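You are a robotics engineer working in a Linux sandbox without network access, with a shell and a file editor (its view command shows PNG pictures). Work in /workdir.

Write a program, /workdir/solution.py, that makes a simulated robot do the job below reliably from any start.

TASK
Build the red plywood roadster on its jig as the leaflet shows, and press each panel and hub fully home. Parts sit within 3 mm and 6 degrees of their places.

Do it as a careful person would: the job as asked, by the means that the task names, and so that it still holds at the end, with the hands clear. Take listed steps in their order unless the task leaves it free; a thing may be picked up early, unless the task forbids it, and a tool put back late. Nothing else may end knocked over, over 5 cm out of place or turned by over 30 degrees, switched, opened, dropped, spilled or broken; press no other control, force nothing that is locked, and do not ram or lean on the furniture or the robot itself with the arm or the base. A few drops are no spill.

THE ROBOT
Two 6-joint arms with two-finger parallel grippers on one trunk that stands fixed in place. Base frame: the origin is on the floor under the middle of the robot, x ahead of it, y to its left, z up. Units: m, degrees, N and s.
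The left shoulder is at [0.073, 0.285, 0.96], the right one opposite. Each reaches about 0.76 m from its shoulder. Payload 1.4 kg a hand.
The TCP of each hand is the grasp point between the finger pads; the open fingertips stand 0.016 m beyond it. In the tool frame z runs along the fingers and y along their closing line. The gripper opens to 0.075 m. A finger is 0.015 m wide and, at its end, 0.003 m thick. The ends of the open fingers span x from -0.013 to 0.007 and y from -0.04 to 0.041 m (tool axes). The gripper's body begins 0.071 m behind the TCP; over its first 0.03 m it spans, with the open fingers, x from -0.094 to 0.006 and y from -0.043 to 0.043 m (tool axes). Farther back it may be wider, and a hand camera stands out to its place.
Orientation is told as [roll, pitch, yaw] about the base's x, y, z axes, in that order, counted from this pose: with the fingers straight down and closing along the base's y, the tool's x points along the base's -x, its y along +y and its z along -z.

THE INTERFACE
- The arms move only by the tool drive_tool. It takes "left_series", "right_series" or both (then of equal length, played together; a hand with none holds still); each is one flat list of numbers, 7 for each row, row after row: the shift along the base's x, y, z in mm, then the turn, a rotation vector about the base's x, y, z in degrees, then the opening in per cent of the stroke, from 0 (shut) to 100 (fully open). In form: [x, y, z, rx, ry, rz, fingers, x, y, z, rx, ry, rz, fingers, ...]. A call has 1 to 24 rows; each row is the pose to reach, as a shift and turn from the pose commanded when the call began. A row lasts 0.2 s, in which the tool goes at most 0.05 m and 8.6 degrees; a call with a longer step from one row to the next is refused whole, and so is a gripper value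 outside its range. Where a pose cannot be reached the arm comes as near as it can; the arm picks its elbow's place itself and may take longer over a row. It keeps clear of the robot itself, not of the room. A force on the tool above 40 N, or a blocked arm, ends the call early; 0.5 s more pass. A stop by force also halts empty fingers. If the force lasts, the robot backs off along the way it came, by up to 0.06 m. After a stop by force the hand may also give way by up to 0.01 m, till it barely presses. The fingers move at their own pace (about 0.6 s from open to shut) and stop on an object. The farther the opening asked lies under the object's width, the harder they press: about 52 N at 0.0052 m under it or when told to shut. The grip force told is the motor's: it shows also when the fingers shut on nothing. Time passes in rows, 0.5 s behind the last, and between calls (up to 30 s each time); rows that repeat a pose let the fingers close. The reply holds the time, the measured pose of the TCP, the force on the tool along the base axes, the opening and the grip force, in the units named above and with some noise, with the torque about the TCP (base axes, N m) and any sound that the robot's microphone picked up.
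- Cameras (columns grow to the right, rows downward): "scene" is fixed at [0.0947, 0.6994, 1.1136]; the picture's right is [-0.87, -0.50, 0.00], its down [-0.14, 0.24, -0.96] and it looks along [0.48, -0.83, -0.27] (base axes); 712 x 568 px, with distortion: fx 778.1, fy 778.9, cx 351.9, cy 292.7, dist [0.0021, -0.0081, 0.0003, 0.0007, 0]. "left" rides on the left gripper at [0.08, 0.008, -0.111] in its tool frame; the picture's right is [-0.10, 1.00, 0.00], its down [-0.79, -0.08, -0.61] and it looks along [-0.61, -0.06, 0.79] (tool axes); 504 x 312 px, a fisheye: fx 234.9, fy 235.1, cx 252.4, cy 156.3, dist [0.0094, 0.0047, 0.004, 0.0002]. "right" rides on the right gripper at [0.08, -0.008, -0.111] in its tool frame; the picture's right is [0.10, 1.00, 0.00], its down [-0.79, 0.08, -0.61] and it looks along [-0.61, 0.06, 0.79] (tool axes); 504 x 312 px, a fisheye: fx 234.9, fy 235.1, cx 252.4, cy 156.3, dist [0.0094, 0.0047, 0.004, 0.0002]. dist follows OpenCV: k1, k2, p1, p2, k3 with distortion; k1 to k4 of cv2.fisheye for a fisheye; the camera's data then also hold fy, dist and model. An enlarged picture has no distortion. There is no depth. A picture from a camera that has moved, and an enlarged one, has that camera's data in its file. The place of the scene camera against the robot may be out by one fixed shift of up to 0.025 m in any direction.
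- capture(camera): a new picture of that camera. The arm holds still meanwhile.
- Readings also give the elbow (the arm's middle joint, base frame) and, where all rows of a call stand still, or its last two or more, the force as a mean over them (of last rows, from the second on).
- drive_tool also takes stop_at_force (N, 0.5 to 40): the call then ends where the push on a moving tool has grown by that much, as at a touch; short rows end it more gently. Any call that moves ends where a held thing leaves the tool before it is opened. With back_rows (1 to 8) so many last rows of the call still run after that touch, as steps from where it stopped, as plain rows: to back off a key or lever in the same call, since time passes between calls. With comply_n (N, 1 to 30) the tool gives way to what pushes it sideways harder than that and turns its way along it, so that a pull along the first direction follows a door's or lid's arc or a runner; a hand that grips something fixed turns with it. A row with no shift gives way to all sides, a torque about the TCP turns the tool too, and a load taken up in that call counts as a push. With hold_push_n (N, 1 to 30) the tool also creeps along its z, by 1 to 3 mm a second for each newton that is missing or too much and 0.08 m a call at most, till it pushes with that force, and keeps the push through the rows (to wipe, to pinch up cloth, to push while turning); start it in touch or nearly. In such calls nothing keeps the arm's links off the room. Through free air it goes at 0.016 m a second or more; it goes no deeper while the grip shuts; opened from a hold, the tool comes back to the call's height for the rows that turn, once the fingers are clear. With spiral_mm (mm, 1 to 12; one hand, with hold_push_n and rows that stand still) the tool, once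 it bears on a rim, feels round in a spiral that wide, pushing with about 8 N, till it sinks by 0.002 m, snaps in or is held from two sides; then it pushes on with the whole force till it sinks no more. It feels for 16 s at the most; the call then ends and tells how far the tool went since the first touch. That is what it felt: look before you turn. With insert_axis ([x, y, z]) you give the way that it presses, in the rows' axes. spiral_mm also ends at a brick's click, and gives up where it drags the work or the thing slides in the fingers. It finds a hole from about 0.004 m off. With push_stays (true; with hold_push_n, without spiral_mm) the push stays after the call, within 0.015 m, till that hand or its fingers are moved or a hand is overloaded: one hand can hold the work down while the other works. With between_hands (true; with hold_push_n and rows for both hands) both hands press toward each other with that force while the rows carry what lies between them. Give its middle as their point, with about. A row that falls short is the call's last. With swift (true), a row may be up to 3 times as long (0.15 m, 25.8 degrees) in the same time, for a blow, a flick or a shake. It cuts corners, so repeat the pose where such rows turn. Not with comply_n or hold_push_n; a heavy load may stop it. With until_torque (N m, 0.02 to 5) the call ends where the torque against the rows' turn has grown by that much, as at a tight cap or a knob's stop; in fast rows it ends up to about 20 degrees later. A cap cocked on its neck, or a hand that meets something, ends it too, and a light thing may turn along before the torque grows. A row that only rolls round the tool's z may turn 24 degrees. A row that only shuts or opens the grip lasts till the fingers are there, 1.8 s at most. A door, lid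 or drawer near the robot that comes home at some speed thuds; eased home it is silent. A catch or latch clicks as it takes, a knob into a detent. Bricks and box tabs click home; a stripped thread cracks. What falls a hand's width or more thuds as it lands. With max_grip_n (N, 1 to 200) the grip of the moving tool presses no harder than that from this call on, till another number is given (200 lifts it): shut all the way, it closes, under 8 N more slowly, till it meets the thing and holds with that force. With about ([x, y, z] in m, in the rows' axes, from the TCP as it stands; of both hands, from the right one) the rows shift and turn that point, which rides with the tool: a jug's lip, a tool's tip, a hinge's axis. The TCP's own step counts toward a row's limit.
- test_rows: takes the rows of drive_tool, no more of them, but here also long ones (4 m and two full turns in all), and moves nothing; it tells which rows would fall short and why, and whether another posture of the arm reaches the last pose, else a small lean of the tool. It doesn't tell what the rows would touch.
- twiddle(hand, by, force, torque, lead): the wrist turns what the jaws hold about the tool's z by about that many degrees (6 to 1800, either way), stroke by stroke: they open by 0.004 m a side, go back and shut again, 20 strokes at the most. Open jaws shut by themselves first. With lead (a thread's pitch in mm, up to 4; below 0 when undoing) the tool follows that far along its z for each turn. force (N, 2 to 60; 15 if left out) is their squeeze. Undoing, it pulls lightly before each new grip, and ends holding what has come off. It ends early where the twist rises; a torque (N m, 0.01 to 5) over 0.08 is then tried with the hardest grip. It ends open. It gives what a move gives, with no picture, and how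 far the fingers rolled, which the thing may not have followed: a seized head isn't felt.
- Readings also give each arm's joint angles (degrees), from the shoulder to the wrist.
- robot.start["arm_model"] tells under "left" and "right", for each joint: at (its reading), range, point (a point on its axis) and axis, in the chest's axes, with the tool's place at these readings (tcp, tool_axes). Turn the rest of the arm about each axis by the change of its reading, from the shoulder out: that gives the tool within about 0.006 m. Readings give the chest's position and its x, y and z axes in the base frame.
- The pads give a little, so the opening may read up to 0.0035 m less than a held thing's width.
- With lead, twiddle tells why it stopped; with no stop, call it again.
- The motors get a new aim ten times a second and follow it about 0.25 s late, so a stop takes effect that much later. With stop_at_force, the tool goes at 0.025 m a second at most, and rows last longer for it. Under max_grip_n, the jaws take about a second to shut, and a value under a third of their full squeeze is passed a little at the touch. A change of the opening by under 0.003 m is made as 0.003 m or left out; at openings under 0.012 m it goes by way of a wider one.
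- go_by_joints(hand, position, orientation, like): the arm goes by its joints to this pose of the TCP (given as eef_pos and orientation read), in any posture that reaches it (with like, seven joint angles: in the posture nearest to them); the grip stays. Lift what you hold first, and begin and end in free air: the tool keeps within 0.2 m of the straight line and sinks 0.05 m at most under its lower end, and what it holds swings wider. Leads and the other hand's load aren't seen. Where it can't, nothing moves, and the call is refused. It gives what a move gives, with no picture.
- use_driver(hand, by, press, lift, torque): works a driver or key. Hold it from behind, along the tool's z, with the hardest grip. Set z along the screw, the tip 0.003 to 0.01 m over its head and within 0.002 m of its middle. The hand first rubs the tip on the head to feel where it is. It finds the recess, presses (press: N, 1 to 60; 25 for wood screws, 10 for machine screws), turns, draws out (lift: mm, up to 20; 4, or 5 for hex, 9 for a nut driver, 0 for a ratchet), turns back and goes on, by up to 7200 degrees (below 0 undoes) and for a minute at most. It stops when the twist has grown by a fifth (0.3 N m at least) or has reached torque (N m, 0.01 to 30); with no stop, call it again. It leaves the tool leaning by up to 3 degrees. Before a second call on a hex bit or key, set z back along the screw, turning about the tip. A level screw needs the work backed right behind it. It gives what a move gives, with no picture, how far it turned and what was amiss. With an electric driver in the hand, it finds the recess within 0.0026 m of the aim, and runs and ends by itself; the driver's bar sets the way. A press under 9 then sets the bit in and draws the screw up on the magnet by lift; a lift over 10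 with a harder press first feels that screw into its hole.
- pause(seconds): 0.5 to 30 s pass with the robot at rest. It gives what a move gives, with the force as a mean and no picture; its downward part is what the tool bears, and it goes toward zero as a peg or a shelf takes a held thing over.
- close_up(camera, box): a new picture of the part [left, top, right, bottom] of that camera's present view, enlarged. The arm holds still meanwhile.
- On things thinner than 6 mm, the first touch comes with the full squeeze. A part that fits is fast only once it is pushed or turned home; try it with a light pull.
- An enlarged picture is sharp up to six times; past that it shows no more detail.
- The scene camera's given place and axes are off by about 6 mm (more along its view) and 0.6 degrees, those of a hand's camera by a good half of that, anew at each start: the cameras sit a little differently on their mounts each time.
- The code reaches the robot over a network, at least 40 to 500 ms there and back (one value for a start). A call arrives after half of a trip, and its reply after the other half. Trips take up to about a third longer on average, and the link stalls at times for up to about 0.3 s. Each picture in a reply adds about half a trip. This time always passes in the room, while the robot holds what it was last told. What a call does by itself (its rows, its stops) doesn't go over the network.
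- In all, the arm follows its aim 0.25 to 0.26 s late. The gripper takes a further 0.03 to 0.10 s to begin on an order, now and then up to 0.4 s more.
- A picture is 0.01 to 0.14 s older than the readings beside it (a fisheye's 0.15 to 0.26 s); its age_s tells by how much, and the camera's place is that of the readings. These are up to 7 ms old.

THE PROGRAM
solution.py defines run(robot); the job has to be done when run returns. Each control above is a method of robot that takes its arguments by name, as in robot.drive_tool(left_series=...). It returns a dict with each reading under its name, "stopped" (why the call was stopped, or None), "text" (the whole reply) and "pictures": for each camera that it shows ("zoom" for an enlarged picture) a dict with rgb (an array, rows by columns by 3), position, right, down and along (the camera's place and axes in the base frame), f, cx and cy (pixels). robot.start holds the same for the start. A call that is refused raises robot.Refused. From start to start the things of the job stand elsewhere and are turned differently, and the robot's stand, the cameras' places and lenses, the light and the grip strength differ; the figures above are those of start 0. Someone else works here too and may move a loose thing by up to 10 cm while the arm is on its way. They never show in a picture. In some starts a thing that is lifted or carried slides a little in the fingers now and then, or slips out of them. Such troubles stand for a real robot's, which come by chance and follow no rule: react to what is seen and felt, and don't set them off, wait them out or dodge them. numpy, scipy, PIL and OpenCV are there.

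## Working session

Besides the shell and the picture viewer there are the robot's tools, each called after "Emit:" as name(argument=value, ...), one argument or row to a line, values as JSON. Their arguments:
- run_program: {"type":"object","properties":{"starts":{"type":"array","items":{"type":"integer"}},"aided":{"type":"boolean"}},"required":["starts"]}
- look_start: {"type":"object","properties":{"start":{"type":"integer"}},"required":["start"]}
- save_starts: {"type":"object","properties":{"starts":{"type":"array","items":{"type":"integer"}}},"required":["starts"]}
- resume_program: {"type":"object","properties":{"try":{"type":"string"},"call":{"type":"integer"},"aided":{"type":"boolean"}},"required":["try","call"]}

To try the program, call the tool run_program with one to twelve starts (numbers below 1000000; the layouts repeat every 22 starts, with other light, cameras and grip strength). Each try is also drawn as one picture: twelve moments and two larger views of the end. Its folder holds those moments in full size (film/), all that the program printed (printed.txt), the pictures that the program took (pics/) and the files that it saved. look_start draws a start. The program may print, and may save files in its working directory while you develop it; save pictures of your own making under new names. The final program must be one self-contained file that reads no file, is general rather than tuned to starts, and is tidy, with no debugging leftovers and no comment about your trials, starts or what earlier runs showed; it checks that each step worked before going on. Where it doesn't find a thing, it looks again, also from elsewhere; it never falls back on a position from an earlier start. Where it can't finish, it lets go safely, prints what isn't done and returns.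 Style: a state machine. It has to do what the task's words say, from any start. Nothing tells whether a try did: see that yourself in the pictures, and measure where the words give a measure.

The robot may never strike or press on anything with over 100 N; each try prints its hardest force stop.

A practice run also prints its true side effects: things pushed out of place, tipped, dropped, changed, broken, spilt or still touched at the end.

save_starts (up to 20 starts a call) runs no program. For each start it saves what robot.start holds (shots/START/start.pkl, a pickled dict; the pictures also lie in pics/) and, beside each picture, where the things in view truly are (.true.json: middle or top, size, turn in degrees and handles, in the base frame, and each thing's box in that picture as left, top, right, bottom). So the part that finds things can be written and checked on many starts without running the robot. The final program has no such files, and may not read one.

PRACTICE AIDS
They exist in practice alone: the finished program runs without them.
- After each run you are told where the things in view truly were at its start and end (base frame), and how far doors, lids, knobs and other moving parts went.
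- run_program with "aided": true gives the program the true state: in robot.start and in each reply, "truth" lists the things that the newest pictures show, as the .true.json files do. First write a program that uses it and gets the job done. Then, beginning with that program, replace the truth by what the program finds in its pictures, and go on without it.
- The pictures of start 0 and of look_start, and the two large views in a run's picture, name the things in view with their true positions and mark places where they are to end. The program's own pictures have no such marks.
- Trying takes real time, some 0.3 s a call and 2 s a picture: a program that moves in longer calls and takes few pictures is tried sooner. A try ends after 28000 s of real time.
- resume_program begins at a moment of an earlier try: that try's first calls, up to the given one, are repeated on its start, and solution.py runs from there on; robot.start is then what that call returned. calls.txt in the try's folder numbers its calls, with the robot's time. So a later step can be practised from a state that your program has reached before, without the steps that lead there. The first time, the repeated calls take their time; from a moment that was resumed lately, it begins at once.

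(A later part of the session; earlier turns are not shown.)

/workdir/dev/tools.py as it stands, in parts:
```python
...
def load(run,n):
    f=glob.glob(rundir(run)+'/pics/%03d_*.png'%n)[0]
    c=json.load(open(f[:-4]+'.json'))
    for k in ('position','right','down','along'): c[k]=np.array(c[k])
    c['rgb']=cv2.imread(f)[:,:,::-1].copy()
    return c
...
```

```bash
cd /workdir; cat src/40_vision.py; cat dev/kin.py dev/base0.py dev/base1.py dev/tools.py dev/mont.py
```

```text
# ------------------------------------------------------------------------------------------------------------ vision

def tones(rgb):
    """Brightness and two colour ratios, on a scale that shade and colour cast only shift."""
    red, green, blue = np.moveaxis(np.log(np.maximum(rgb, 0) + 12.0), -1, 0)
    return np.stack([(red + green + blue) * 0.25, red - green, (blue - green) * 0.8], -1)


def agreement(seen, expected):
    """From 0 to 1: how well a change of tones across an edge agrees with the expected one."""
    seen_size, expected_size = norm(seen) + 1e-6, norm(expected) + 1e-6
    cosine = np.sum(seen * expected, -1) / (seen_size * expected_size)
    ratio = np.minimum(np.minimum(seen_size / expected_size * 1.8, expected_size / seen_size * 2.5), 1)
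    return np.clip((cosine - 0.2) / 0.65, 0, 1) * ratio


class View:
    """A picture, with the camera that took it."""

    def __init__(self, picture, camera):
        self.camera = camera
        self.rgb = cv2.GaussianBlur(np.asarray(picture["rgb"], np.float32), (0, 0), 0.7)
        self.size = np.array(self.rgb.shape[1::-1])
        self.focal = np.array([picture["f"], picture.get("fy", picture["f"])])
        self.centre = np.array([picture["cx"], picture["cy"]]) - 0.5
        self.bend = np.r_[np.asarray(picture["dist"])[::-1], 1] if picture.get("model") == "fisheye" else None

    def project(self, points):
        local = apply(inverse(self.camera.pose), points)
        if self.bend is None:
            return self.centre + self.focal * local[..., :2] / np.maximum(local[..., 2:], 1)
        angle = np.arctan2(norm(local[..., :2]), local[..., 2])[..., None]
        return self.centre + self.focal * unit(local[..., :2]) * angle * np.polyval(self.bend, angle ** 2)

    def rays(self, pixels):
        flat = (pixels - self.centre) / self.focal
        if self.bend is None:
            local = unit(np.c_[flat, np.ones(len(flat))])
        else:
            angle = radius = norm(flat)[:, None]
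            for _ in range(5):
                angle = radius / np.polyval(self.bend, np.minimum(angle, 1.4) ** 2)
            local = np.c_[unit(flat) * np.sin(angle), np.cos(angle)]
        return local @ self.camera.pose[:3, :3].T

    def shows(self, pixels, margin=4):
        inside = (pixels > margin).all(-1) & (pixels < self.size - 1 - margin).all(-1)
        return inside if self.bend is None else inside & (norm((pixels - self.centre) / self.focal) < 1.05)

    def sample(self, pixels, picture=None):
        pixels = pixels.astype(np.float32)
        return cv2.remap(self.rgb if picture is None else picture, pixels[..., 0], pixels[..., 1], cv2.INTER_LINEAR,
                         borderMode=cv2.BORDER_REPLICATE)


class Outline:
    """Points on the edges of some bodies that a view should show, with the change of tones expected across each."""

    def __init__(self, view, scene, bodies, gap=2.0, fine=False, cell=4):
        origin = view.camera.pose[:3, 3]
        kept = [body.shape.sharp | (not fine) for body in bodies]
        points = np.vstack([apply(body.pose, body.shape.points[keep]) for body, keep in zip(bodies, kept)])
        tangents = np.vstack([body.shape.tangents[keep] @ body.pose[:3, :3].T for body, keep in zip(bodies, kept)])
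        owners = np.repeat(np.arange(len(bodies)), [keep.sum() for keep in kept])
        pixels = view.project(points)
        chosen = np.flatnonzero(view.shows(pixels))
        rays = points[chosen] - origin
        chosen = chosen[cast(scene, origin, unit(rays))[0] > norm(rays) - 0.4]
        along = view.project(points[chosen] + tangents[chosen]) - pixels[chosen]
        across = unit(along)[:, ::-1] * (1, -1)
        keys = np.c_[pixels[chosen] // cell, np.round(np.arctan2(across[:, 1], across[:, 0]) % np.pi * 1.5)]
        first = np.unique(keys, axis=0, return_index=True)[1]
        chosen, across = chosen[first], across[first]

        offsets = np.array([-1.25, -0.4, 0.4, 1.25]) * gap
        probes = pixels[chosen, None] + offsets[:, None] * across[:, None]
        _, colour, normal, _ = cast(scene, origin, view.rays(probes.reshape(-1, 2)))
        tone = tones(shaded(colour, normal)).reshape(-1, 4, 3)
        step = tone[:, 2] - tone[:, 1]
        clutter = norm(tone[:, 0] - tone[:, 1]) + norm(tone[:, 3] - tone[:, 2])
        good = (norm(step) > 0.2) & (clutter < 0.5 * norm(step)) & (colour.reshape(-1, 4) != NOTHING).all(1)
        if not any(body.shape.slabs[0].face == HAND for body in bodies):
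            good &= (colour.reshape(-1, 4) != HAND).all(1)
        chosen = chosen[good]

        self.view, self.gap = view, gap
        self.points, self.pixels, self.owners = points[chosen], pixels[chosen], owners[chosen]
        self.across, self.step = across[good], step[good]
        self.weights = np.clip(norm(self.step) / 0.7, 0, 1)
        self.slopes = np.stack([view.project(self.points + axis) - self.pixels for axis in (X, Y, Z)], -1)

    def flow(self, pivot):
        """How each point moves in the picture when the bodies shift and turn about the pivot."""
        return np.concatenate([self.slopes, np.radians(np.cross((self.points - pivot)[:, None], self.slopes))], -1)

    def search(self, reach, count=4):
        """Finds the likeliest edges in the picture within reach of each point: their offsets and agreements."""
        margin = int(np.ceil(self.gap)) + 1
        steps = np.arange(-reach - margin, reach + margin + 1)
        line = self.pixels[:, None] + steps[:, None] * self.across[:, None]
        along = self.across[:, None, ::-1] * (1, -1)
        profile = sum(self.view.sample(line + side * along) for side in (-1, 0, 1)) / 3
        slope = norm(np.gradient(profile, axis=1))
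        before, here, after = (slope[:, margin + k:len(steps) - margin + k] for k in (-1, 0, 1))
        tone, span = tones(profile), margin - 1
        seen = tone[:, margin + span:len(steps) - margin + span] - tone[:, margin - span:-margin - span]
        score = agreement(seen, self.step[:, None]) * ((here >= before) & (here > after))
        score *= self.view.shows(line[:, margin:-margin], 2)
        offset = steps[margin:-margin] + np.clip(0.5 * (after - before) / (2 * here - before - after + 1e-6), -1, 1)
        best = np.argsort(-score, axis=1)[:, :count]
        self.offsets, self.scores = np.take_along_axis(offset, best, 1), np.take_along_axis(score, best, 1)
        return self

    def matches(self, tolerance):
        return (self.scores * np.exp(-0.5 * (self.offsets / tolerance) ** 2)).max(1)


def settle(outlines, pivot, doubt, done, start, widths):
    """The motion that brings outlines onto the edges found, given the doubt about a pose already moved by done."""
    rows = np.vstack([np.einsum("ni,nij->nj", outline.across, outline.flow(pivot)) for outline in outlines])
    offsets, scores, weights = (np.concatenate([getattr(outline, name) for outline in outlines])
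                                for name in ("offsets", "scores", "weights"))
    prior, motion = np.linalg.inv(doubt), start
    worth = weights * min(0.5, 60 / weights.sum())
    for width in widths:
        misses = offsets - (rows @ motion)[:, None]
        belief = scores * np.exp(-0.5 * (misses / width) ** 2)
        belief *= (worth / (belief.sum(1) + 0.15) / (0.5 * width) ** 2)[:, None]
        information = rows.T @ (rows * belief.sum(1)[:, None]) + prior
        motion = motion + np.linalg.solve(information, rows.T @ (belief * misses).sum(1) - prior @ (motion + done))
    misses = offsets - (rows @ motion)[:, None]
    quality = np.average((scores * np.exp(-0.5 * (misses / 1.2) ** 2)).max(1), weights=weights)
    return motion, quality, np.linalg.inv(information)


def first_guesses(outline, pivot, doubt, count):
    """Motions under which a whole outline lies on like edges of the picture, searched as wide as the doubt goes."""
    view, chosen = outline.view, np.random.default_rng(0).permutation(len(outline.pixels))[:260]
    flow, across, weights = outline.flow(pivot)[chosen], outline.across[chosen], outline.weights[chosen]
    mean = flow.mean(0)
    scatter = mean @ doubt @ mean.T
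    gain = doubt @ mean.T @ np.linalg.inv(scatter)
    rest = doubt - gain @ mean @ doubt
    draws = np.random.default_rng(1).multivariate_normal(np.zeros(6), rest, 16, check_valid="ignore")
    strain = np.sqrt(np.mean(np.einsum("nij,kj->kni", flow, draws) ** 2))
    reach = 2.6 * np.sqrt(np.diag(scatter)) + 2
    stride = max(1.5, reach.max() / 18)
    draws = np.vstack([np.zeros(6), draws[:int(np.clip(8 * (strain / stride - 0.5), 0, 16))]])
    grid = np.stack(np.meshgrid(*[np.arange(-r, r + stride, stride) for r in reach]), -1).reshape(-1, 2)
    distance = np.einsum("ni,ij,nj->n", grid, np.linalg.inv(scatter + np.eye(2)), grid)
    grid, distance = grid[distance < 9], distance[distance < 9]
    tone, span = tones(cv2.GaussianBlur(view.rgb, (0, 0), 0.45 * stride)), max(1.5, 0.9 * stride)
    found = []
    for draw in draws:
        pixels = (outline.pixels[chosen] + flow @ draw)[:, None] + grid
        seen = view.sample(pixels + span * across[:, None], tone) - view.sample(pixels - span * across[:, None], tone)
        score = weights @ agreement(seen, outline.step[chosen, None]) / weights.sum() - 0.004 * distance
        for _ in range(3):
            best = score.argmax()
            found.append((score[best], draw + gain @ grid[best]))
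            score[norm(grid - grid[best]) < 2.5 * stride] = -1
    found.sort(key=lambda guess: -guess[0])
    return [motion for _, motion in found[:count]], stride


class Fit:
    """How well bodies matched a picture, on how much edge, and the doubt that is left."""

    def __init__(self, quality=0.0, support=0.0, doubt=None):
        self.quality, self.support, self.doubt = quality, support, doubt


def align(views, scene, bodies, move, pivot, doubt, guesses=3):
    """Matches bodies to views. move(pose) is to displace the bodies against the cameras by that pose."""

    def outlines(reach, fine):
        found = [Outline(view, scene, bodies, 1.5 if view.bend is not None else 2.0, fine) for view in views]
        return [outline.search(reach) for outline in found if len(outline.pixels) > 5]

    def refine(done, reach, widths, fine):
        found = outlines(reach, fine)
        if not found:
            return done, Fit()
        motion, quality, left = settle(found, pivot, doubt, done, np.zeros(6), widths)
        move(twist(motion, pivot))
        return done + motion, Fit(quality, sum(outline.weights.sum() for outline in found), left)

    found = outlines(2, False)
    if not found:
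        return Fit()
    starts, stride = first_guesses(max(found, key=lambda outline: len(outline.pixels)), pivot, doubt, guesses)
    width = max(2.5, 1.3 * stride)
    trials = []
    for start in starts:
        move(twist(start, pivot))
        done, fit = refine(start, int(2.5 * width), np.geomspace(width, 1.2, 14), False)
        move(inverse(twist(done - start, pivot) @ twist(start, pivot)))
        trials.append((fit.quality - 0.004 * done @ np.linalg.solve(doubt, done), done))
        if fit.quality > 0.72:
            break
    done = max(trials, key=lambda trial: trial[0])[1]
    move(twist(done, pivot))
    done, fit = refine(done, 6, np.geomspace(2.5, 1.0, 10), False)
    return refine(done, 3, np.geomspace(1.3, 0.8, 6), all(view.bend is None for view in views))[1]


import numpy as np
from scipy.spatial.transform import Rotation as Rot
SIDE={'left':1,'right':-1}
QLO=np.array([-148,-88,2,-88,2,-118.]);QHI=np.array([173,118,175,88,178,118.])
def rx(a):
    c,s=np.cos(np.radians(a)),np.sin(np.radians(a));return np.array([[1,0,0],[0,c,-s],[0,s,c]])
def ry(a):
    c,s=np.cos(np.radians(a)),np.sin(np.radians(a));return np.array([[c,0,s],[0,1,0],[-s,0,c]])
def rz(a):
    c,s=np.cos(np.radians(a)),np.sin(np.radians(a));return np.array([[c,-s,0],[s,c,0],[0,0,1]])
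T0=np.array([[0,0,1],[0,1,0],[-1,0,0.]])
def fk(h,q,full=False):
    s=SIDE[h];b=np.array([60,300*s,960.])
    R1=rz(-s*q[0]);p2=b+R1@[20,0,0]
    p3=p2+R1@ry(q[1])@[0,0,264]
    R3=R1@ry(q[1]+q[2]-90);p4=p3+R3@[245,0,60]
    R4=R3@ry(q[3]);p5=p4+R4@[74,0,0]
    R5=R4@rz(s*(q[4]-90));R6=R5@rx(-s*q[5])
    p=p5+R6@[166.3,0,-44]
    if full:
        ax=np.array([[0,0,-s],R1[:,1],R1[:,1],R1[:,1],s*R4[:,2],-s*R5[:,0]]);pt=np.array([b,p2,p3,p4,p5,p5])
        return p,R6@T0,np.hstack([np.cross(ax,p-pt),ax]).T,pt
    return p,R6@T0
def ik(h,p,R):
    s=SIDE[h];b=np.array([60,300*s,960.])
    w=p-166.3*R[:,2]-44*R[:,0]-b
    az=np.degrees(np.arctan2(w[1],w[0]));L=rz(-az)@R
    a=np.degrees(np.arcsin(np.clip(L[1,2],-1,1)));ph=np.degrees(np.arctan2(-L[2,2],L[0,2]))
    if ph<-90: ph+=360
    r=np.hypot(w[0],w[1])-20-74*np.cos(np.radians(ph));z=w[2]+74*np.sin(np.radians(ph))
    l2=np.hypot(245,60);d=np.hypot(r,z);c=(d*d-264**2-l2**2)/(2*264*l2)
    if abs(c)>1: return None
    e=np.arccos(c);q2=np.degrees(np.arctan2(r,z)-np.arctan2(l2*np.sin(e),264+l2*c));q3=np.degrees(e+np.arctan2(60,245))
    M=(ry(ph)@rz(a)).T@L@T0.T
    return np.array([-s*az,q2,q3,ph-(q2+q3-90),90+s*a,-s*np.degrees(np.arctan2(M[2,1],M[1,1]))])
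def ok(q,m=2): return q is not None and (q>QLO+m).all() and (q<QHI-m).all()
import numpy as np, time, pickle
from scipy.spatial.transform import Rotation as Rot
R0=np.diag([-1.,1,-1])
def rpy(r,p,y): return Rot.from_euler('xyz',[r,p,y],degrees=True).as_matrix()@R0
class B:
    def __init__(s,robot):
        s.r=robot; s.last=robot.start; s.g={h:min(100,robot.start[h+'_grip_width']/0.075*100) for h in('left','right')}; s.log=[]; s.n=0
    def pose(s,h):
        return np.array(s.last[h+'_eef_pos'])*1000, rpy(*s.last[h+'_orientation'])
    def rec(s,kind,r,**k):
        s.n+=1
        s.log.append(dict(kind=kind,n=s.n,args=k,r={a:b for a,b in r.items() if a!='pictures'},pics={c:{a:b for a,b in p.items() if a!='rgb'} for c,p in r.get('pictures',{}).items()}))
        if 'left_eef_pos' in r: s.last=r
        return r
    def rows(s,h,rows,**k):
        t=time.time()
        r=s.r.drive_tool(**{h+'_series':[float(v) for row in rows for v in row]},**k)
        r['real']=time.time()-t
        return s.rec('drive',r,h=h,rows=np.array(rows),**k)
    def rel(s,h,d,w=(0,0,0),g=None,step=30,astep=7,hold=0,**k):
        d=np.array(d,float);w=np.array(w,float)
        if g is not None: s.g[h]=g
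        n=int(max(1,np.ceil(np.linalg.norm(d)/step),np.ceil(np.linalg.norm(w)/astep)))
        while n+hold>24:
            f=20/n
            s.rows(h,[list(d*f*(i+1)/20)+list(w*f*(i+1)/20)+[s.g[h]] for i in range(20)],**k)
            d=d*(1-f);w=w*(1-f);n-=20
        return s.rows(h,[list(d*min(1,(i+1)/n))+list(w*min(1,(i+1)/n))+[s.g[h]] for i in range(n+hold)],**k)
    def goto(s,h,p,R,it=2,v=False,**k):
        for i in range(it):
            p0,Rc=s.pose(h)
            r=s.rel(h,np.array(p)-p0,Rot.from_matrix(R@Rc.T).as_rotvec(degrees=True),**k)
            p0,Rc=s.pose(h)
            if v: print(h,'err',np.round(p0-p,1),np.round(Rot.from_matrix(Rc@R.T).as_rotvec(degrees=True),1),r[h+'_force'],r['stopped'],round(r['real'],1))
        return r
    def cap(s,c):
        return s.rec('cap',s.r.capture(camera=c),c=c)
    def zoom(s,c,box):
        return s.rec('zoom',s.r.close_up(camera=c,box=box),c=c,box=box)
    def save(s): pickle.dump(s.log,open('log.pkl','wb'))
CAM={'left':np.array([80,8,-111.]),'right':np.array([80,-8,-111.])}
def eul(R): return list(Rot.from_matrix(R@R0.T).as_euler('xyz',degrees=True))
def viewpose(h,tgt,dist,elev,az,off=20):
    R=rz(az)@ry(-(90-elev-(37.6-off)))@R0
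    d=rz(az)@np.array([np.cos(np.radians(elev)),0,-np.sin(np.radians(elev))])
    return np.array(tgt)-dist*d-R@CAM[h],R
def go(b,h,p,R):
    q=ik(h,p,R)
    if not ok(q): print('unreachable',h,p,q);return False
    try: b.rec('go',b.r.go_by_joints(hand=h,position=list(p/1000),orientation=eul(R)))
    except b.r.Refused as e: print('refused',e);return False
    b.rel(h,[0,0,0],hold=4);return True
def fish(c,P):
    v=np.array(P)-c['position']*1000;x,y,z=v@c['right'],v@c['down'],v@c['along']
    r=np.hypot(x,y);t=np.arctan2(r,z);return c['cx']+c['f']*t*x/r,c['cy']+c['f']*t*y/r
def shot(b,h,tgts,w=60):
    c=b.cap(h)['pictures'][h]
    for t in tgts:
        u,v=fish(c,t);u=np.clip(u,w,504-w);v=np.clip(v,w,312-w)
        b.zoom(h,[u-w,v-w,u+w,v+w])
import json,glob,pickle,cv2,numpy as np
from kin import *
from mont import mont
np.set_printoptions(precision=2,suppress=True,linewidth=170)
def rundir(n): return glob.glob('/workdir/runs/%03d_*'%n)[0]
def load(run,n):
    f=glob.glob(rundir(run)+'/pics/%03d_*.png'%n)[0]
    c=json.load(open(f[:-4]+'.json'))
    for k in ('position','right','down','along'): c[k]=np.array(c[k])
    c['rgb']=cv2.imread(f)[:,:,::-1].copy()
    return c
def pose4(R=np.eye(3),p=(0,0,0)):
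    T=np.eye(4);T[:3,:3]=R;T[:3,3]=p;return T
def campose(c):
    U,_,Vt=np.linalg.svd(np.array([c['right'],c['down'],c['along']]).T)
    return pose4(U@Vt,c['position']*1000)
def rect(c,M,ur,vr,s=6,grid=5,gain=1.0):
    """M: plane frame in camera frame (u=x, v=y)"""
    u=np.arange(ur[0],ur[1],1/s)+.5/s;v=np.arange(vr[1],vr[0],-1/s)-.5/s
    U,V=np.meshgrid(u,v);P=U[...,None]*M[:3,0]+V[...,None]*M[:3,1]+M[:3,3]
    x=c['cx']+c['f']*P[...,0]/P[...,2];y=c['cy']+c['f']*P[...,1]/P[...,2]
    im=cv2.remap(c['rgb'][:,:,::-1],x.astype('f4'),y.astype('f4'),cv2.INTER_CUBIC)
    im=np.clip(255*(im/255.)**(1/gain),0,255).astype('u1')
    if grid:
        ov=im.copy()
        for a in range(int(np.ceil(ur[0]/grid))*grid,int(ur[1])+1,grid):
            X=int(round((a-ur[0])*s));cv2.line(ov,(X,0),(X,im.shape[0]),(255,255,255) if a%(2*grid) else (0,255,255),1)
        for a in range(int(np.ceil(vr[0]/grid))*grid,int(vr[1])+1,grid):
            Y=int(round((vr[1]-a)*s));cv2.line(ov,(0,Y),(im.shape[1],Y),(255,255,255) if a%(2*grid) else (0,255,255),1)
        im=cv2.addWeighted(im,.7,ov,.3,0)
        for a in range(int(np.ceil(ur[0]/grid/2))*grid*2,int(ur[1])+1,grid*2): cv2.putText(im,str(a),(int((a-ur[0])*s)-8,12),0,.4,(255,255,0),1)
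        for a in range(int(np.ceil(vr[0]/grid/2))*grid*2,int(vr[1])+1,grid*2): cv2.putText(im,str(a),(0,int((vr[1]-a)*s)+4),0,.4,(255,255,0),1)
    return im
def projfull(c,P):
    x,y,z=P[...,0],P[...,1],P[...,2]
    if c.get('model')=='fisheye':
        r=np.hypot(x,y);t=np.arctan2(r,z);k=c['dist'];t=t*(1+k[0]*t**2+k[1]*t**4+k[2]*t**6+k[3]*t**8)
        return np.stack([c['cx']+c['f']*t*x/r,c['cy']+c['fy']*t*y/r],-1)
    x=x/z;y=y/z
    if c.get('model')=='radial':
        k1,k2,p1,p2,k3=c['dist'];r=x*x+y*y;s=1+k1*r+k2*r*r+k3*r**3
        x,y=x*s+2*p1*x*y+p2*(r+2*x*x),y*s+p1*(r+2*y*y)+2*p2*x*y
    return np.stack([c['cx']+c['f']*x,c['cy']+c.get('fy',c['f'])*y],-1)
def truecam(s,cam,v=False):
    from scipy.optimize import least_squares
    d=pickle.load(open(f'/workdir/shots/{s}/start.pkl','rb'));c=d['pictures'][cam];T=campose(c)
    th=json.load(open(f'/workdir/shots/{s}/pics/000_{cam}.true.json'))['things']
    C=[];B=[]
    H,W=c['rgb'].shape[:2]
    for t in th:
        if 'windscreen' in t['name']: continue
        sz=np.array(t['size'])*500
        if t['tilt']==90: sz=sz[[0,2,1]]
        b=t['box']
        if b[0]<2 or b[1]<2 or b[2]>W-3 or b[3]>H-3: continue
        C.append(np.array([[a,b_,c_] for a in(-1,1) for b_ in(-1,1) for c_ in (-1,1)])*sz@rz(t['yaw']).T+np.array(t['centre'])*1000);B.append(b)
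    C=np.array(C);B=np.array(B)
    def TT(x): return pose4(Rot.from_rotvec(x[3:6],degrees=True).as_matrix()@T[:3,:3],T[:3,3]+x[:3])
    def f(x):
        M=np.linalg.inv(TT(x));uv=projfull(c,C@M[:3,:3].T+M[:3,3])
        return (np.hstack([uv.min(1)-x[6],uv.max(1)+x[7]])-B).ravel()
    r=least_squares(f,np.zeros(8),loss='soft_l1')
    if v>1: print(r.fun.reshape(-1,4))
    if v: print(s,cam,r.x,len(B),np.abs(r.fun).mean().round(2))
    return TT(r.x)
import sys,cv2,numpy as np,glob
def mont(files,cols=3,out='/workdir/pics/a.png',sc=1):
    ims=[]
    for f in files:
        im=cv2.imread(f) if isinstance(f,str) else f.copy()
        if isinstance(f,str): cv2.putText(im,f.split('/')[-1][:-4],(3,14),0,.5,(0,255,255),1)
        ims.append(im)
    H=max(i.shape[0] for i in ims);W=max(i.shape[1] for i in ims)
    ims=[cv2.copyMakeBorder(i,0,H-i.shape[0],0,W-i.shape[1],0) for i in ims]
    while len(ims)%cols: ims.append(ims[0]*0)
    g=np.vstack([np.hstack(ims[i:i+cols]) for i in range(0,len(ims),cols)])
    if sc!=1: g=cv2.resize(g,None,fx=sc,fy=sc,interpolation=cv2.INTER_AREA if sc<1 else cv2.INTER_CUBIC)
    cv2.imwrite(out,g)
if __name__=='__main__':
    run=glob.glob('/workdir/runs/%03d_*'%int(sys.argv[1]))[0]
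    fs=[f for n in sys.argv[4:] for f in sorted(glob.glob(run+'/pics/%03d_*.png'%int(n)))]
    mont(fs,int(sys.argv[2]),sc=float(sys.argv[3]))
```

```bash
cd /workdir; python3 dev/mont.py 9 3 1 15 16 17 18 21 22; cp pics/a.png pics/b.png; python3 dev/mont.py 9 3 1 6 7 8 9 10 23; cat dev/e6.py; cat runs/009_start15/printed.txt | head -50
```

```text
def pin(c,P):
    v=np.array(P)-c['position']*1000;x,y,z=v@c['right'],v@c['down'],v@c['along']
    return c['cx']+c['f']*x/z,c['cy']+c['f']*y/z
def run(robot):
    b=B(robot)
    sc=robot.start['pictures']['scene']
    go(b,'right',np.array([260,-470,990.]),R0)
    go(b,'left',np.array([200,470,990.]),R0)
    for t,w in (([490,80,780],85),([614,408,770],90),([445,270,770],80),([425,-170,770],80),([558,-90,757],70)):
        u,v=pin(sc,t);print(u,v)
        b.zoom('scene',[u-w*1.25,v-w,u+w*1.25,v+w])
    V=[('left',[480,80,780],230,62,-30,[[400,80,780],[470,80,780],[560,80,780]],70),
       ('left',[480,80,780],250,45,-70,[[420,80,780],[550,80,780]],65),
       ('left',[400,80,780],190,35,-15,[[410,80,780]],75),
       ('left',[600,410,770],250,45,5,[[605,320,770],[593,400,770],[585,490,770]],55),
       ('left',[440,270,780],250,50,0,[[420,320,780],[420,215,780]],60),
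       ('right',[420,-170,770],220,45,0,[[420,-110,775],[420,-220,760]],65),
       ('right',[556,-149,757],220,55,10,[[556,-149,757]],55),
       ('right',[560,-30,757],240,50,30,[[560,-30,757]],55),
       ('right',[480,80,780],260,42,65,[[420,80,780],[550,80,780]],65),
       ]
    last='left'
    for h,t,dist,el,az,ts,w in V:
        if h!=last: go(b,last,np.array([300,300*SIDE[last],970.]),R0)
        if h!=last or t is V[0][1]: b.rel(h,[0,0,0],g=0,hold=3)
        last=h
        p,R=viewpose(h,t,dist,el,az);print(b.n,h,p.round())
        if go(b,h,p,R): shot(b,h,ts,w)
    b.save()
310.1078207380995 313.8036999348798
129.60800208625858 382.5435562874355
247.4984636771572 399.8322974001501
429.75353126286154 257.0767976627884
352.87038569912414 239.15197640447292
10 left [468.  78. 888.]
16 left [454. 129. 895.]
21 left [374.  79. 849.]
25 left [546. 397. 885.]
31 left [396. 262. 899.]
39 right [ 387. -162.  864.]
44 right [ 538. -144.  855.]
48 right [523. -42. 869.]
52 right [444.  22. 899.]
```

View /workdir/pics/b.png

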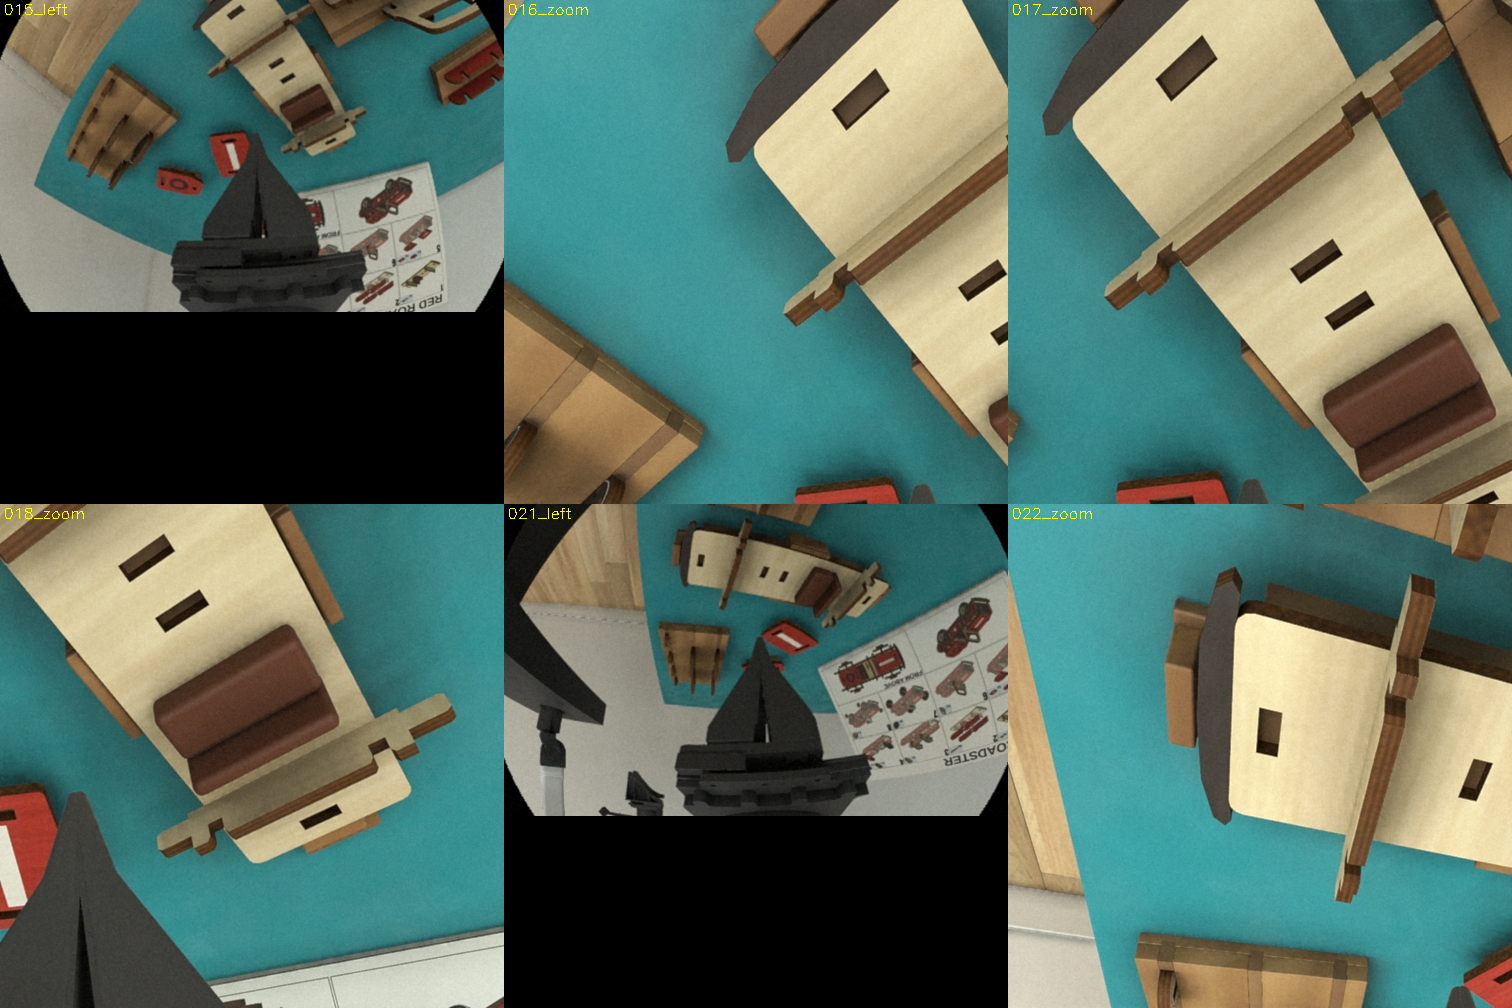

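View /workdir/pics/a.png

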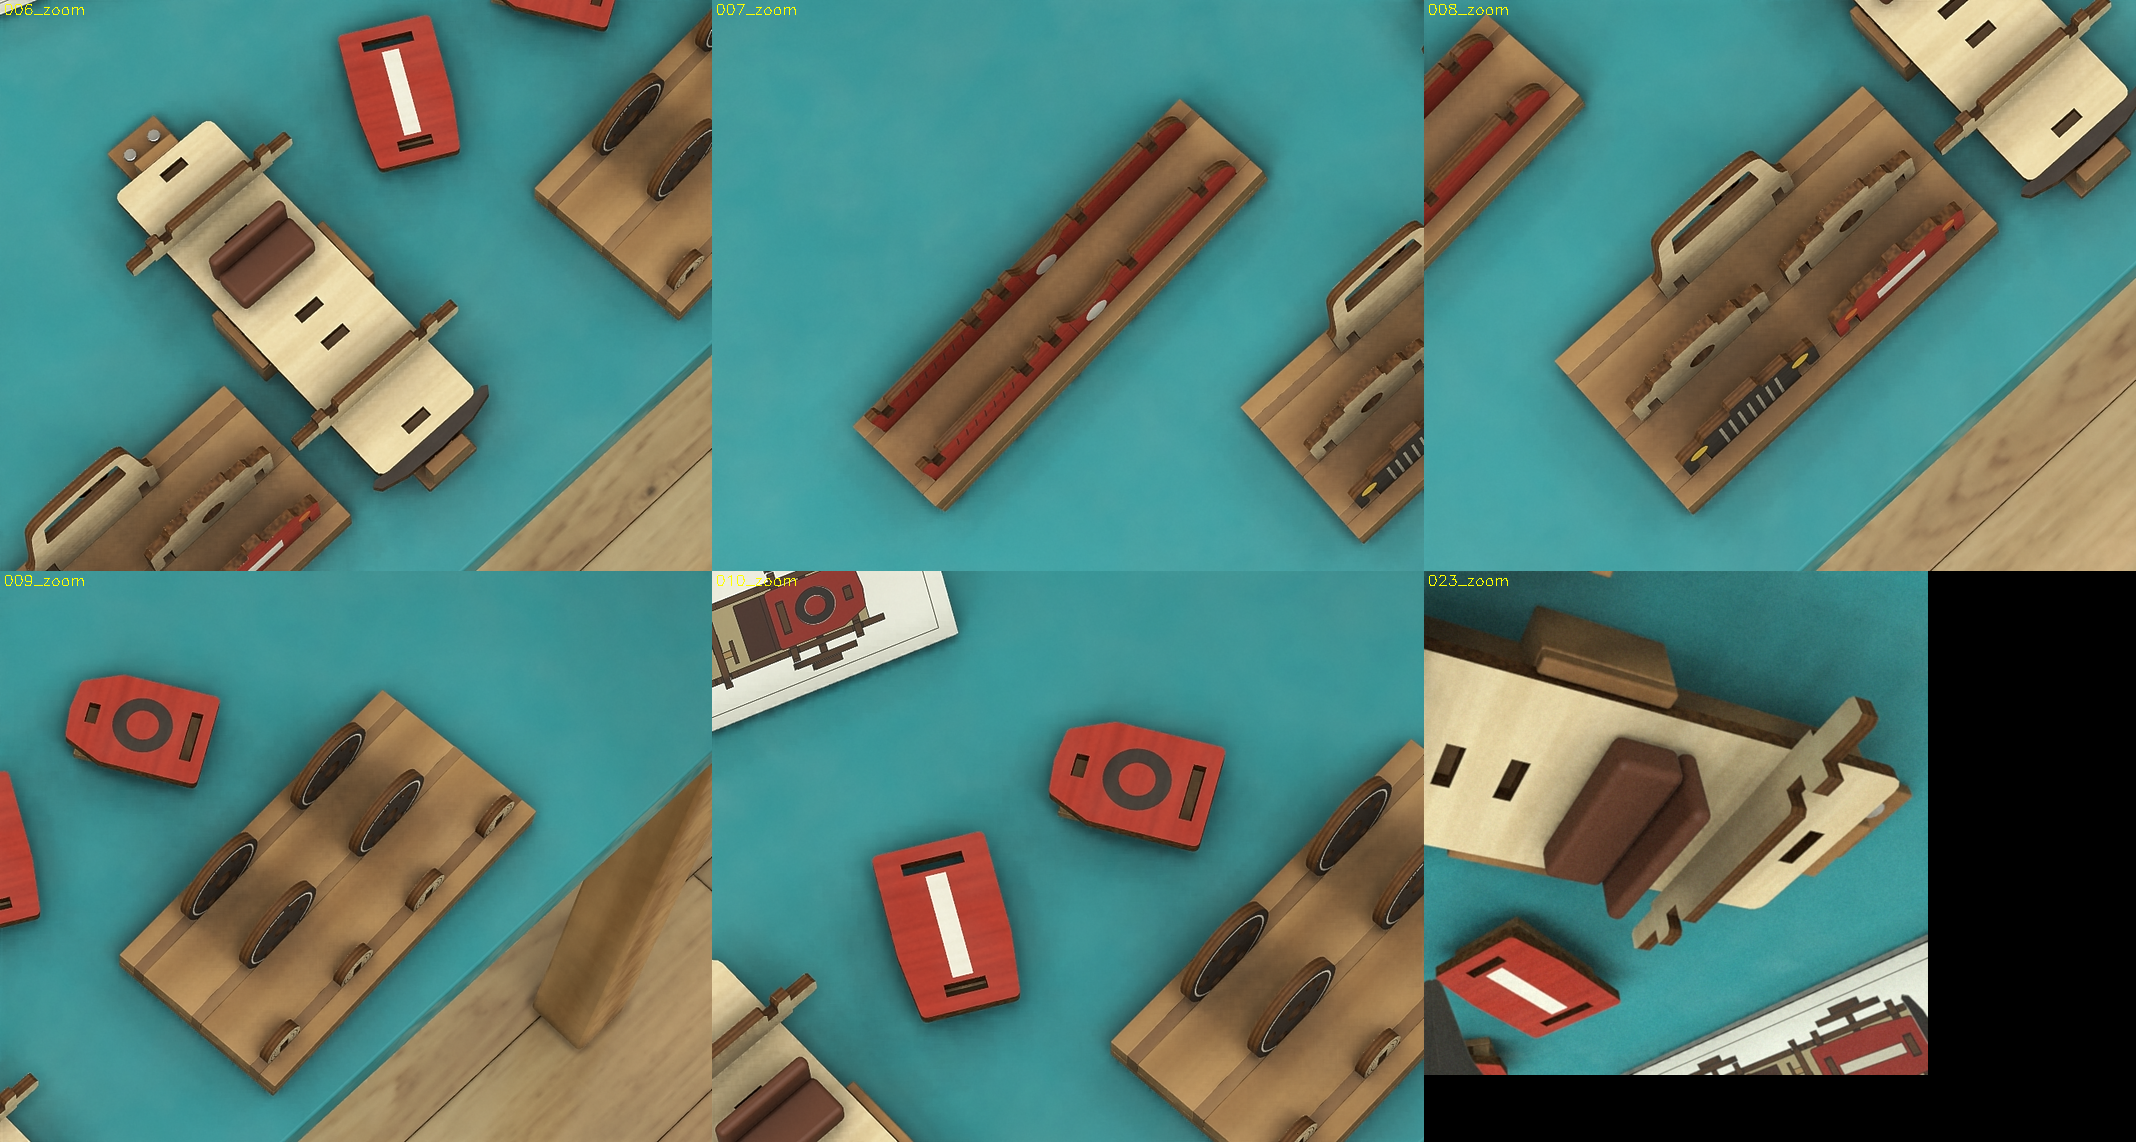

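```bash
cd /workdir; python3 dev/mont.py 9 4 1 33 34 35 39 40 49 50 55 59 28 64 65; cp pics/a.png pics/b.png; python3 dev/mont.py 3 3 1 1 2 3 4 5 6; cat shots/15/pics/000_scene.true.json | python3 -c "
import json,sys
for t in json.load(sys.stdin)['things']: print(t)"
```

```text
{'name': 'black road wheel', 'centre': [0.413, -0.114, 0.775], 'size': [0.056, 0.056, 0.006], 'yaw': -86.0, 'tilt': 90, 'foot_top_z': [0.746, 0.803], 'box': [397, 264, 419, 289]}
{'name': 'black road wheel', 'centre': [0.419, -0.204, 0.775], 'size': [0.056, 0.056, 0.006], 'yaw': -86.0, 'tilt': 90, 'foot_top_z': [0.747, 0.803], 'box': [428, 232, 449, 257]}
{'name': 'black road wheel', 'centre': [0.455, -0.111, 0.775], 'size': [0.056, 0.056, 0.006], 'yaw': -86.0, 'tilt': 90, 'foot_top_z': [0.746, 0.803], 'box': [381, 250, 402, 275]}
{'name': 'black road wheel', 'centre': [0.461, -0.201, 0.775], 'size': [0.056, 0.056, 0.006], 'yaw': -86.0, 'tilt': 90, 'foot_top_z': [0.747, 0.803], 'box': [411, 219, 432, 244]}
{'name': 'red body side', 'centre': [0.593, 0.406, 0.767], 'size': [0.006, 0.24, 0.04], 'yaw': -174.0, 'tilt': 0, 'foot_top_z': [0.747, 0.787], 'box': [82, 343, 182, 444]}
{'name': 'red body side', 'centre': [0.635, 0.41, 0.767], 'size': [0.006, 0.24, 0.04], 'yaw': -174.0, 'tilt': 0, 'foot_top_z': [0.747, 0.787], 'box': [65, 329, 167, 429]}
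{'name': 'black radiator', 'centre': [0.403, 0.316, 0.775], 'size': [0.086, 0.006, 0.057], 'yaw': -89.0, 'tilt': 0, 'foot_top_z': [0.747, 0.804], 'box': [218, 414, 258, 453]}
{'name': 'red tailboard', 'centre': [0.405, 0.216, 0.775], 'size': [0.086, 0.006, 0.057], 'yaw': -89.0, 'tilt': 0, 'foot_top_z': [0.747, 0.804], 'box': [261, 376, 300, 414]}
{'name': 'pale cross wall', 'centre': [0.441, 0.317, 0.775], 'size': [0.086, 0.006, 0.057], 'yaw': -89.0, 'tilt': 0, 'foot_top_z': [0.747, 0.804], 'box': [204, 400, 245, 438]}
{'name': 'pale cross wall', 'centre': [0.443, 0.217, 0.775], 'size': [0.086, 0.006, 0.057], 'yaw': -89.0, 'tilt': 0, 'foot_top_z': [0.747, 0.804], 'box': [247, 361, 286, 400]}
{'name': 'big windscreen', 'centre': [0.487, 0.268, 0.791], 'size': [0.086, 0.017, 0.089], 'yaw': -89.0, 'tilt': 2, 'foot_top_z': [0.747, 0.836], 'box': [211, 362, 252, 404]}
{'name': 'striped engine cover', 'centre': [0.56, -0.03, 0.757], 'size': [0.056, 0.089, 0.006], 'yaw': -118.0, 'tilt': 0, 'foot_top_z': [0.754, 0.76], 'box': [305, 233, 341, 280]}
{'name': 'red rear deck', 'centre': [0.556, -0.149, 0.757], 'size': [0.056, 0.08, 0.006], 'yaw': -58.0, 'tilt': 0, 'foot_top_z': [0.754, 0.76], 'box': [349, 206, 392, 238]}
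{'name': 'pale hub', 'centre': [0.368, -0.073, 0.76], 'size': [0.026, 0.026, 0.006], 'yaw': 94.0, 'tilt': 90, 'foot_top_z': [0.747, 0.773], 'box': [402, 303, 414, 315]}
{'name': 'pale hub', 'centre': [0.372, -0.133, 0.76], 'size': [0.026, 0.026, 0.006], 'yaw': 94.0, 'tilt': 90, 'foot_top_z': [0.747, 0.773], 'box': [423, 281, 435, 294]}
{'name': 'pale hub', 'centre': [0.377, -0.192, 0.76], 'size': [0.026, 0.026, 0.006], 'yaw': 94.0, 'tilt': 90, 'foot_top_z': [0.747, 0.773], 'box': [444, 260, 455, 273]}
```

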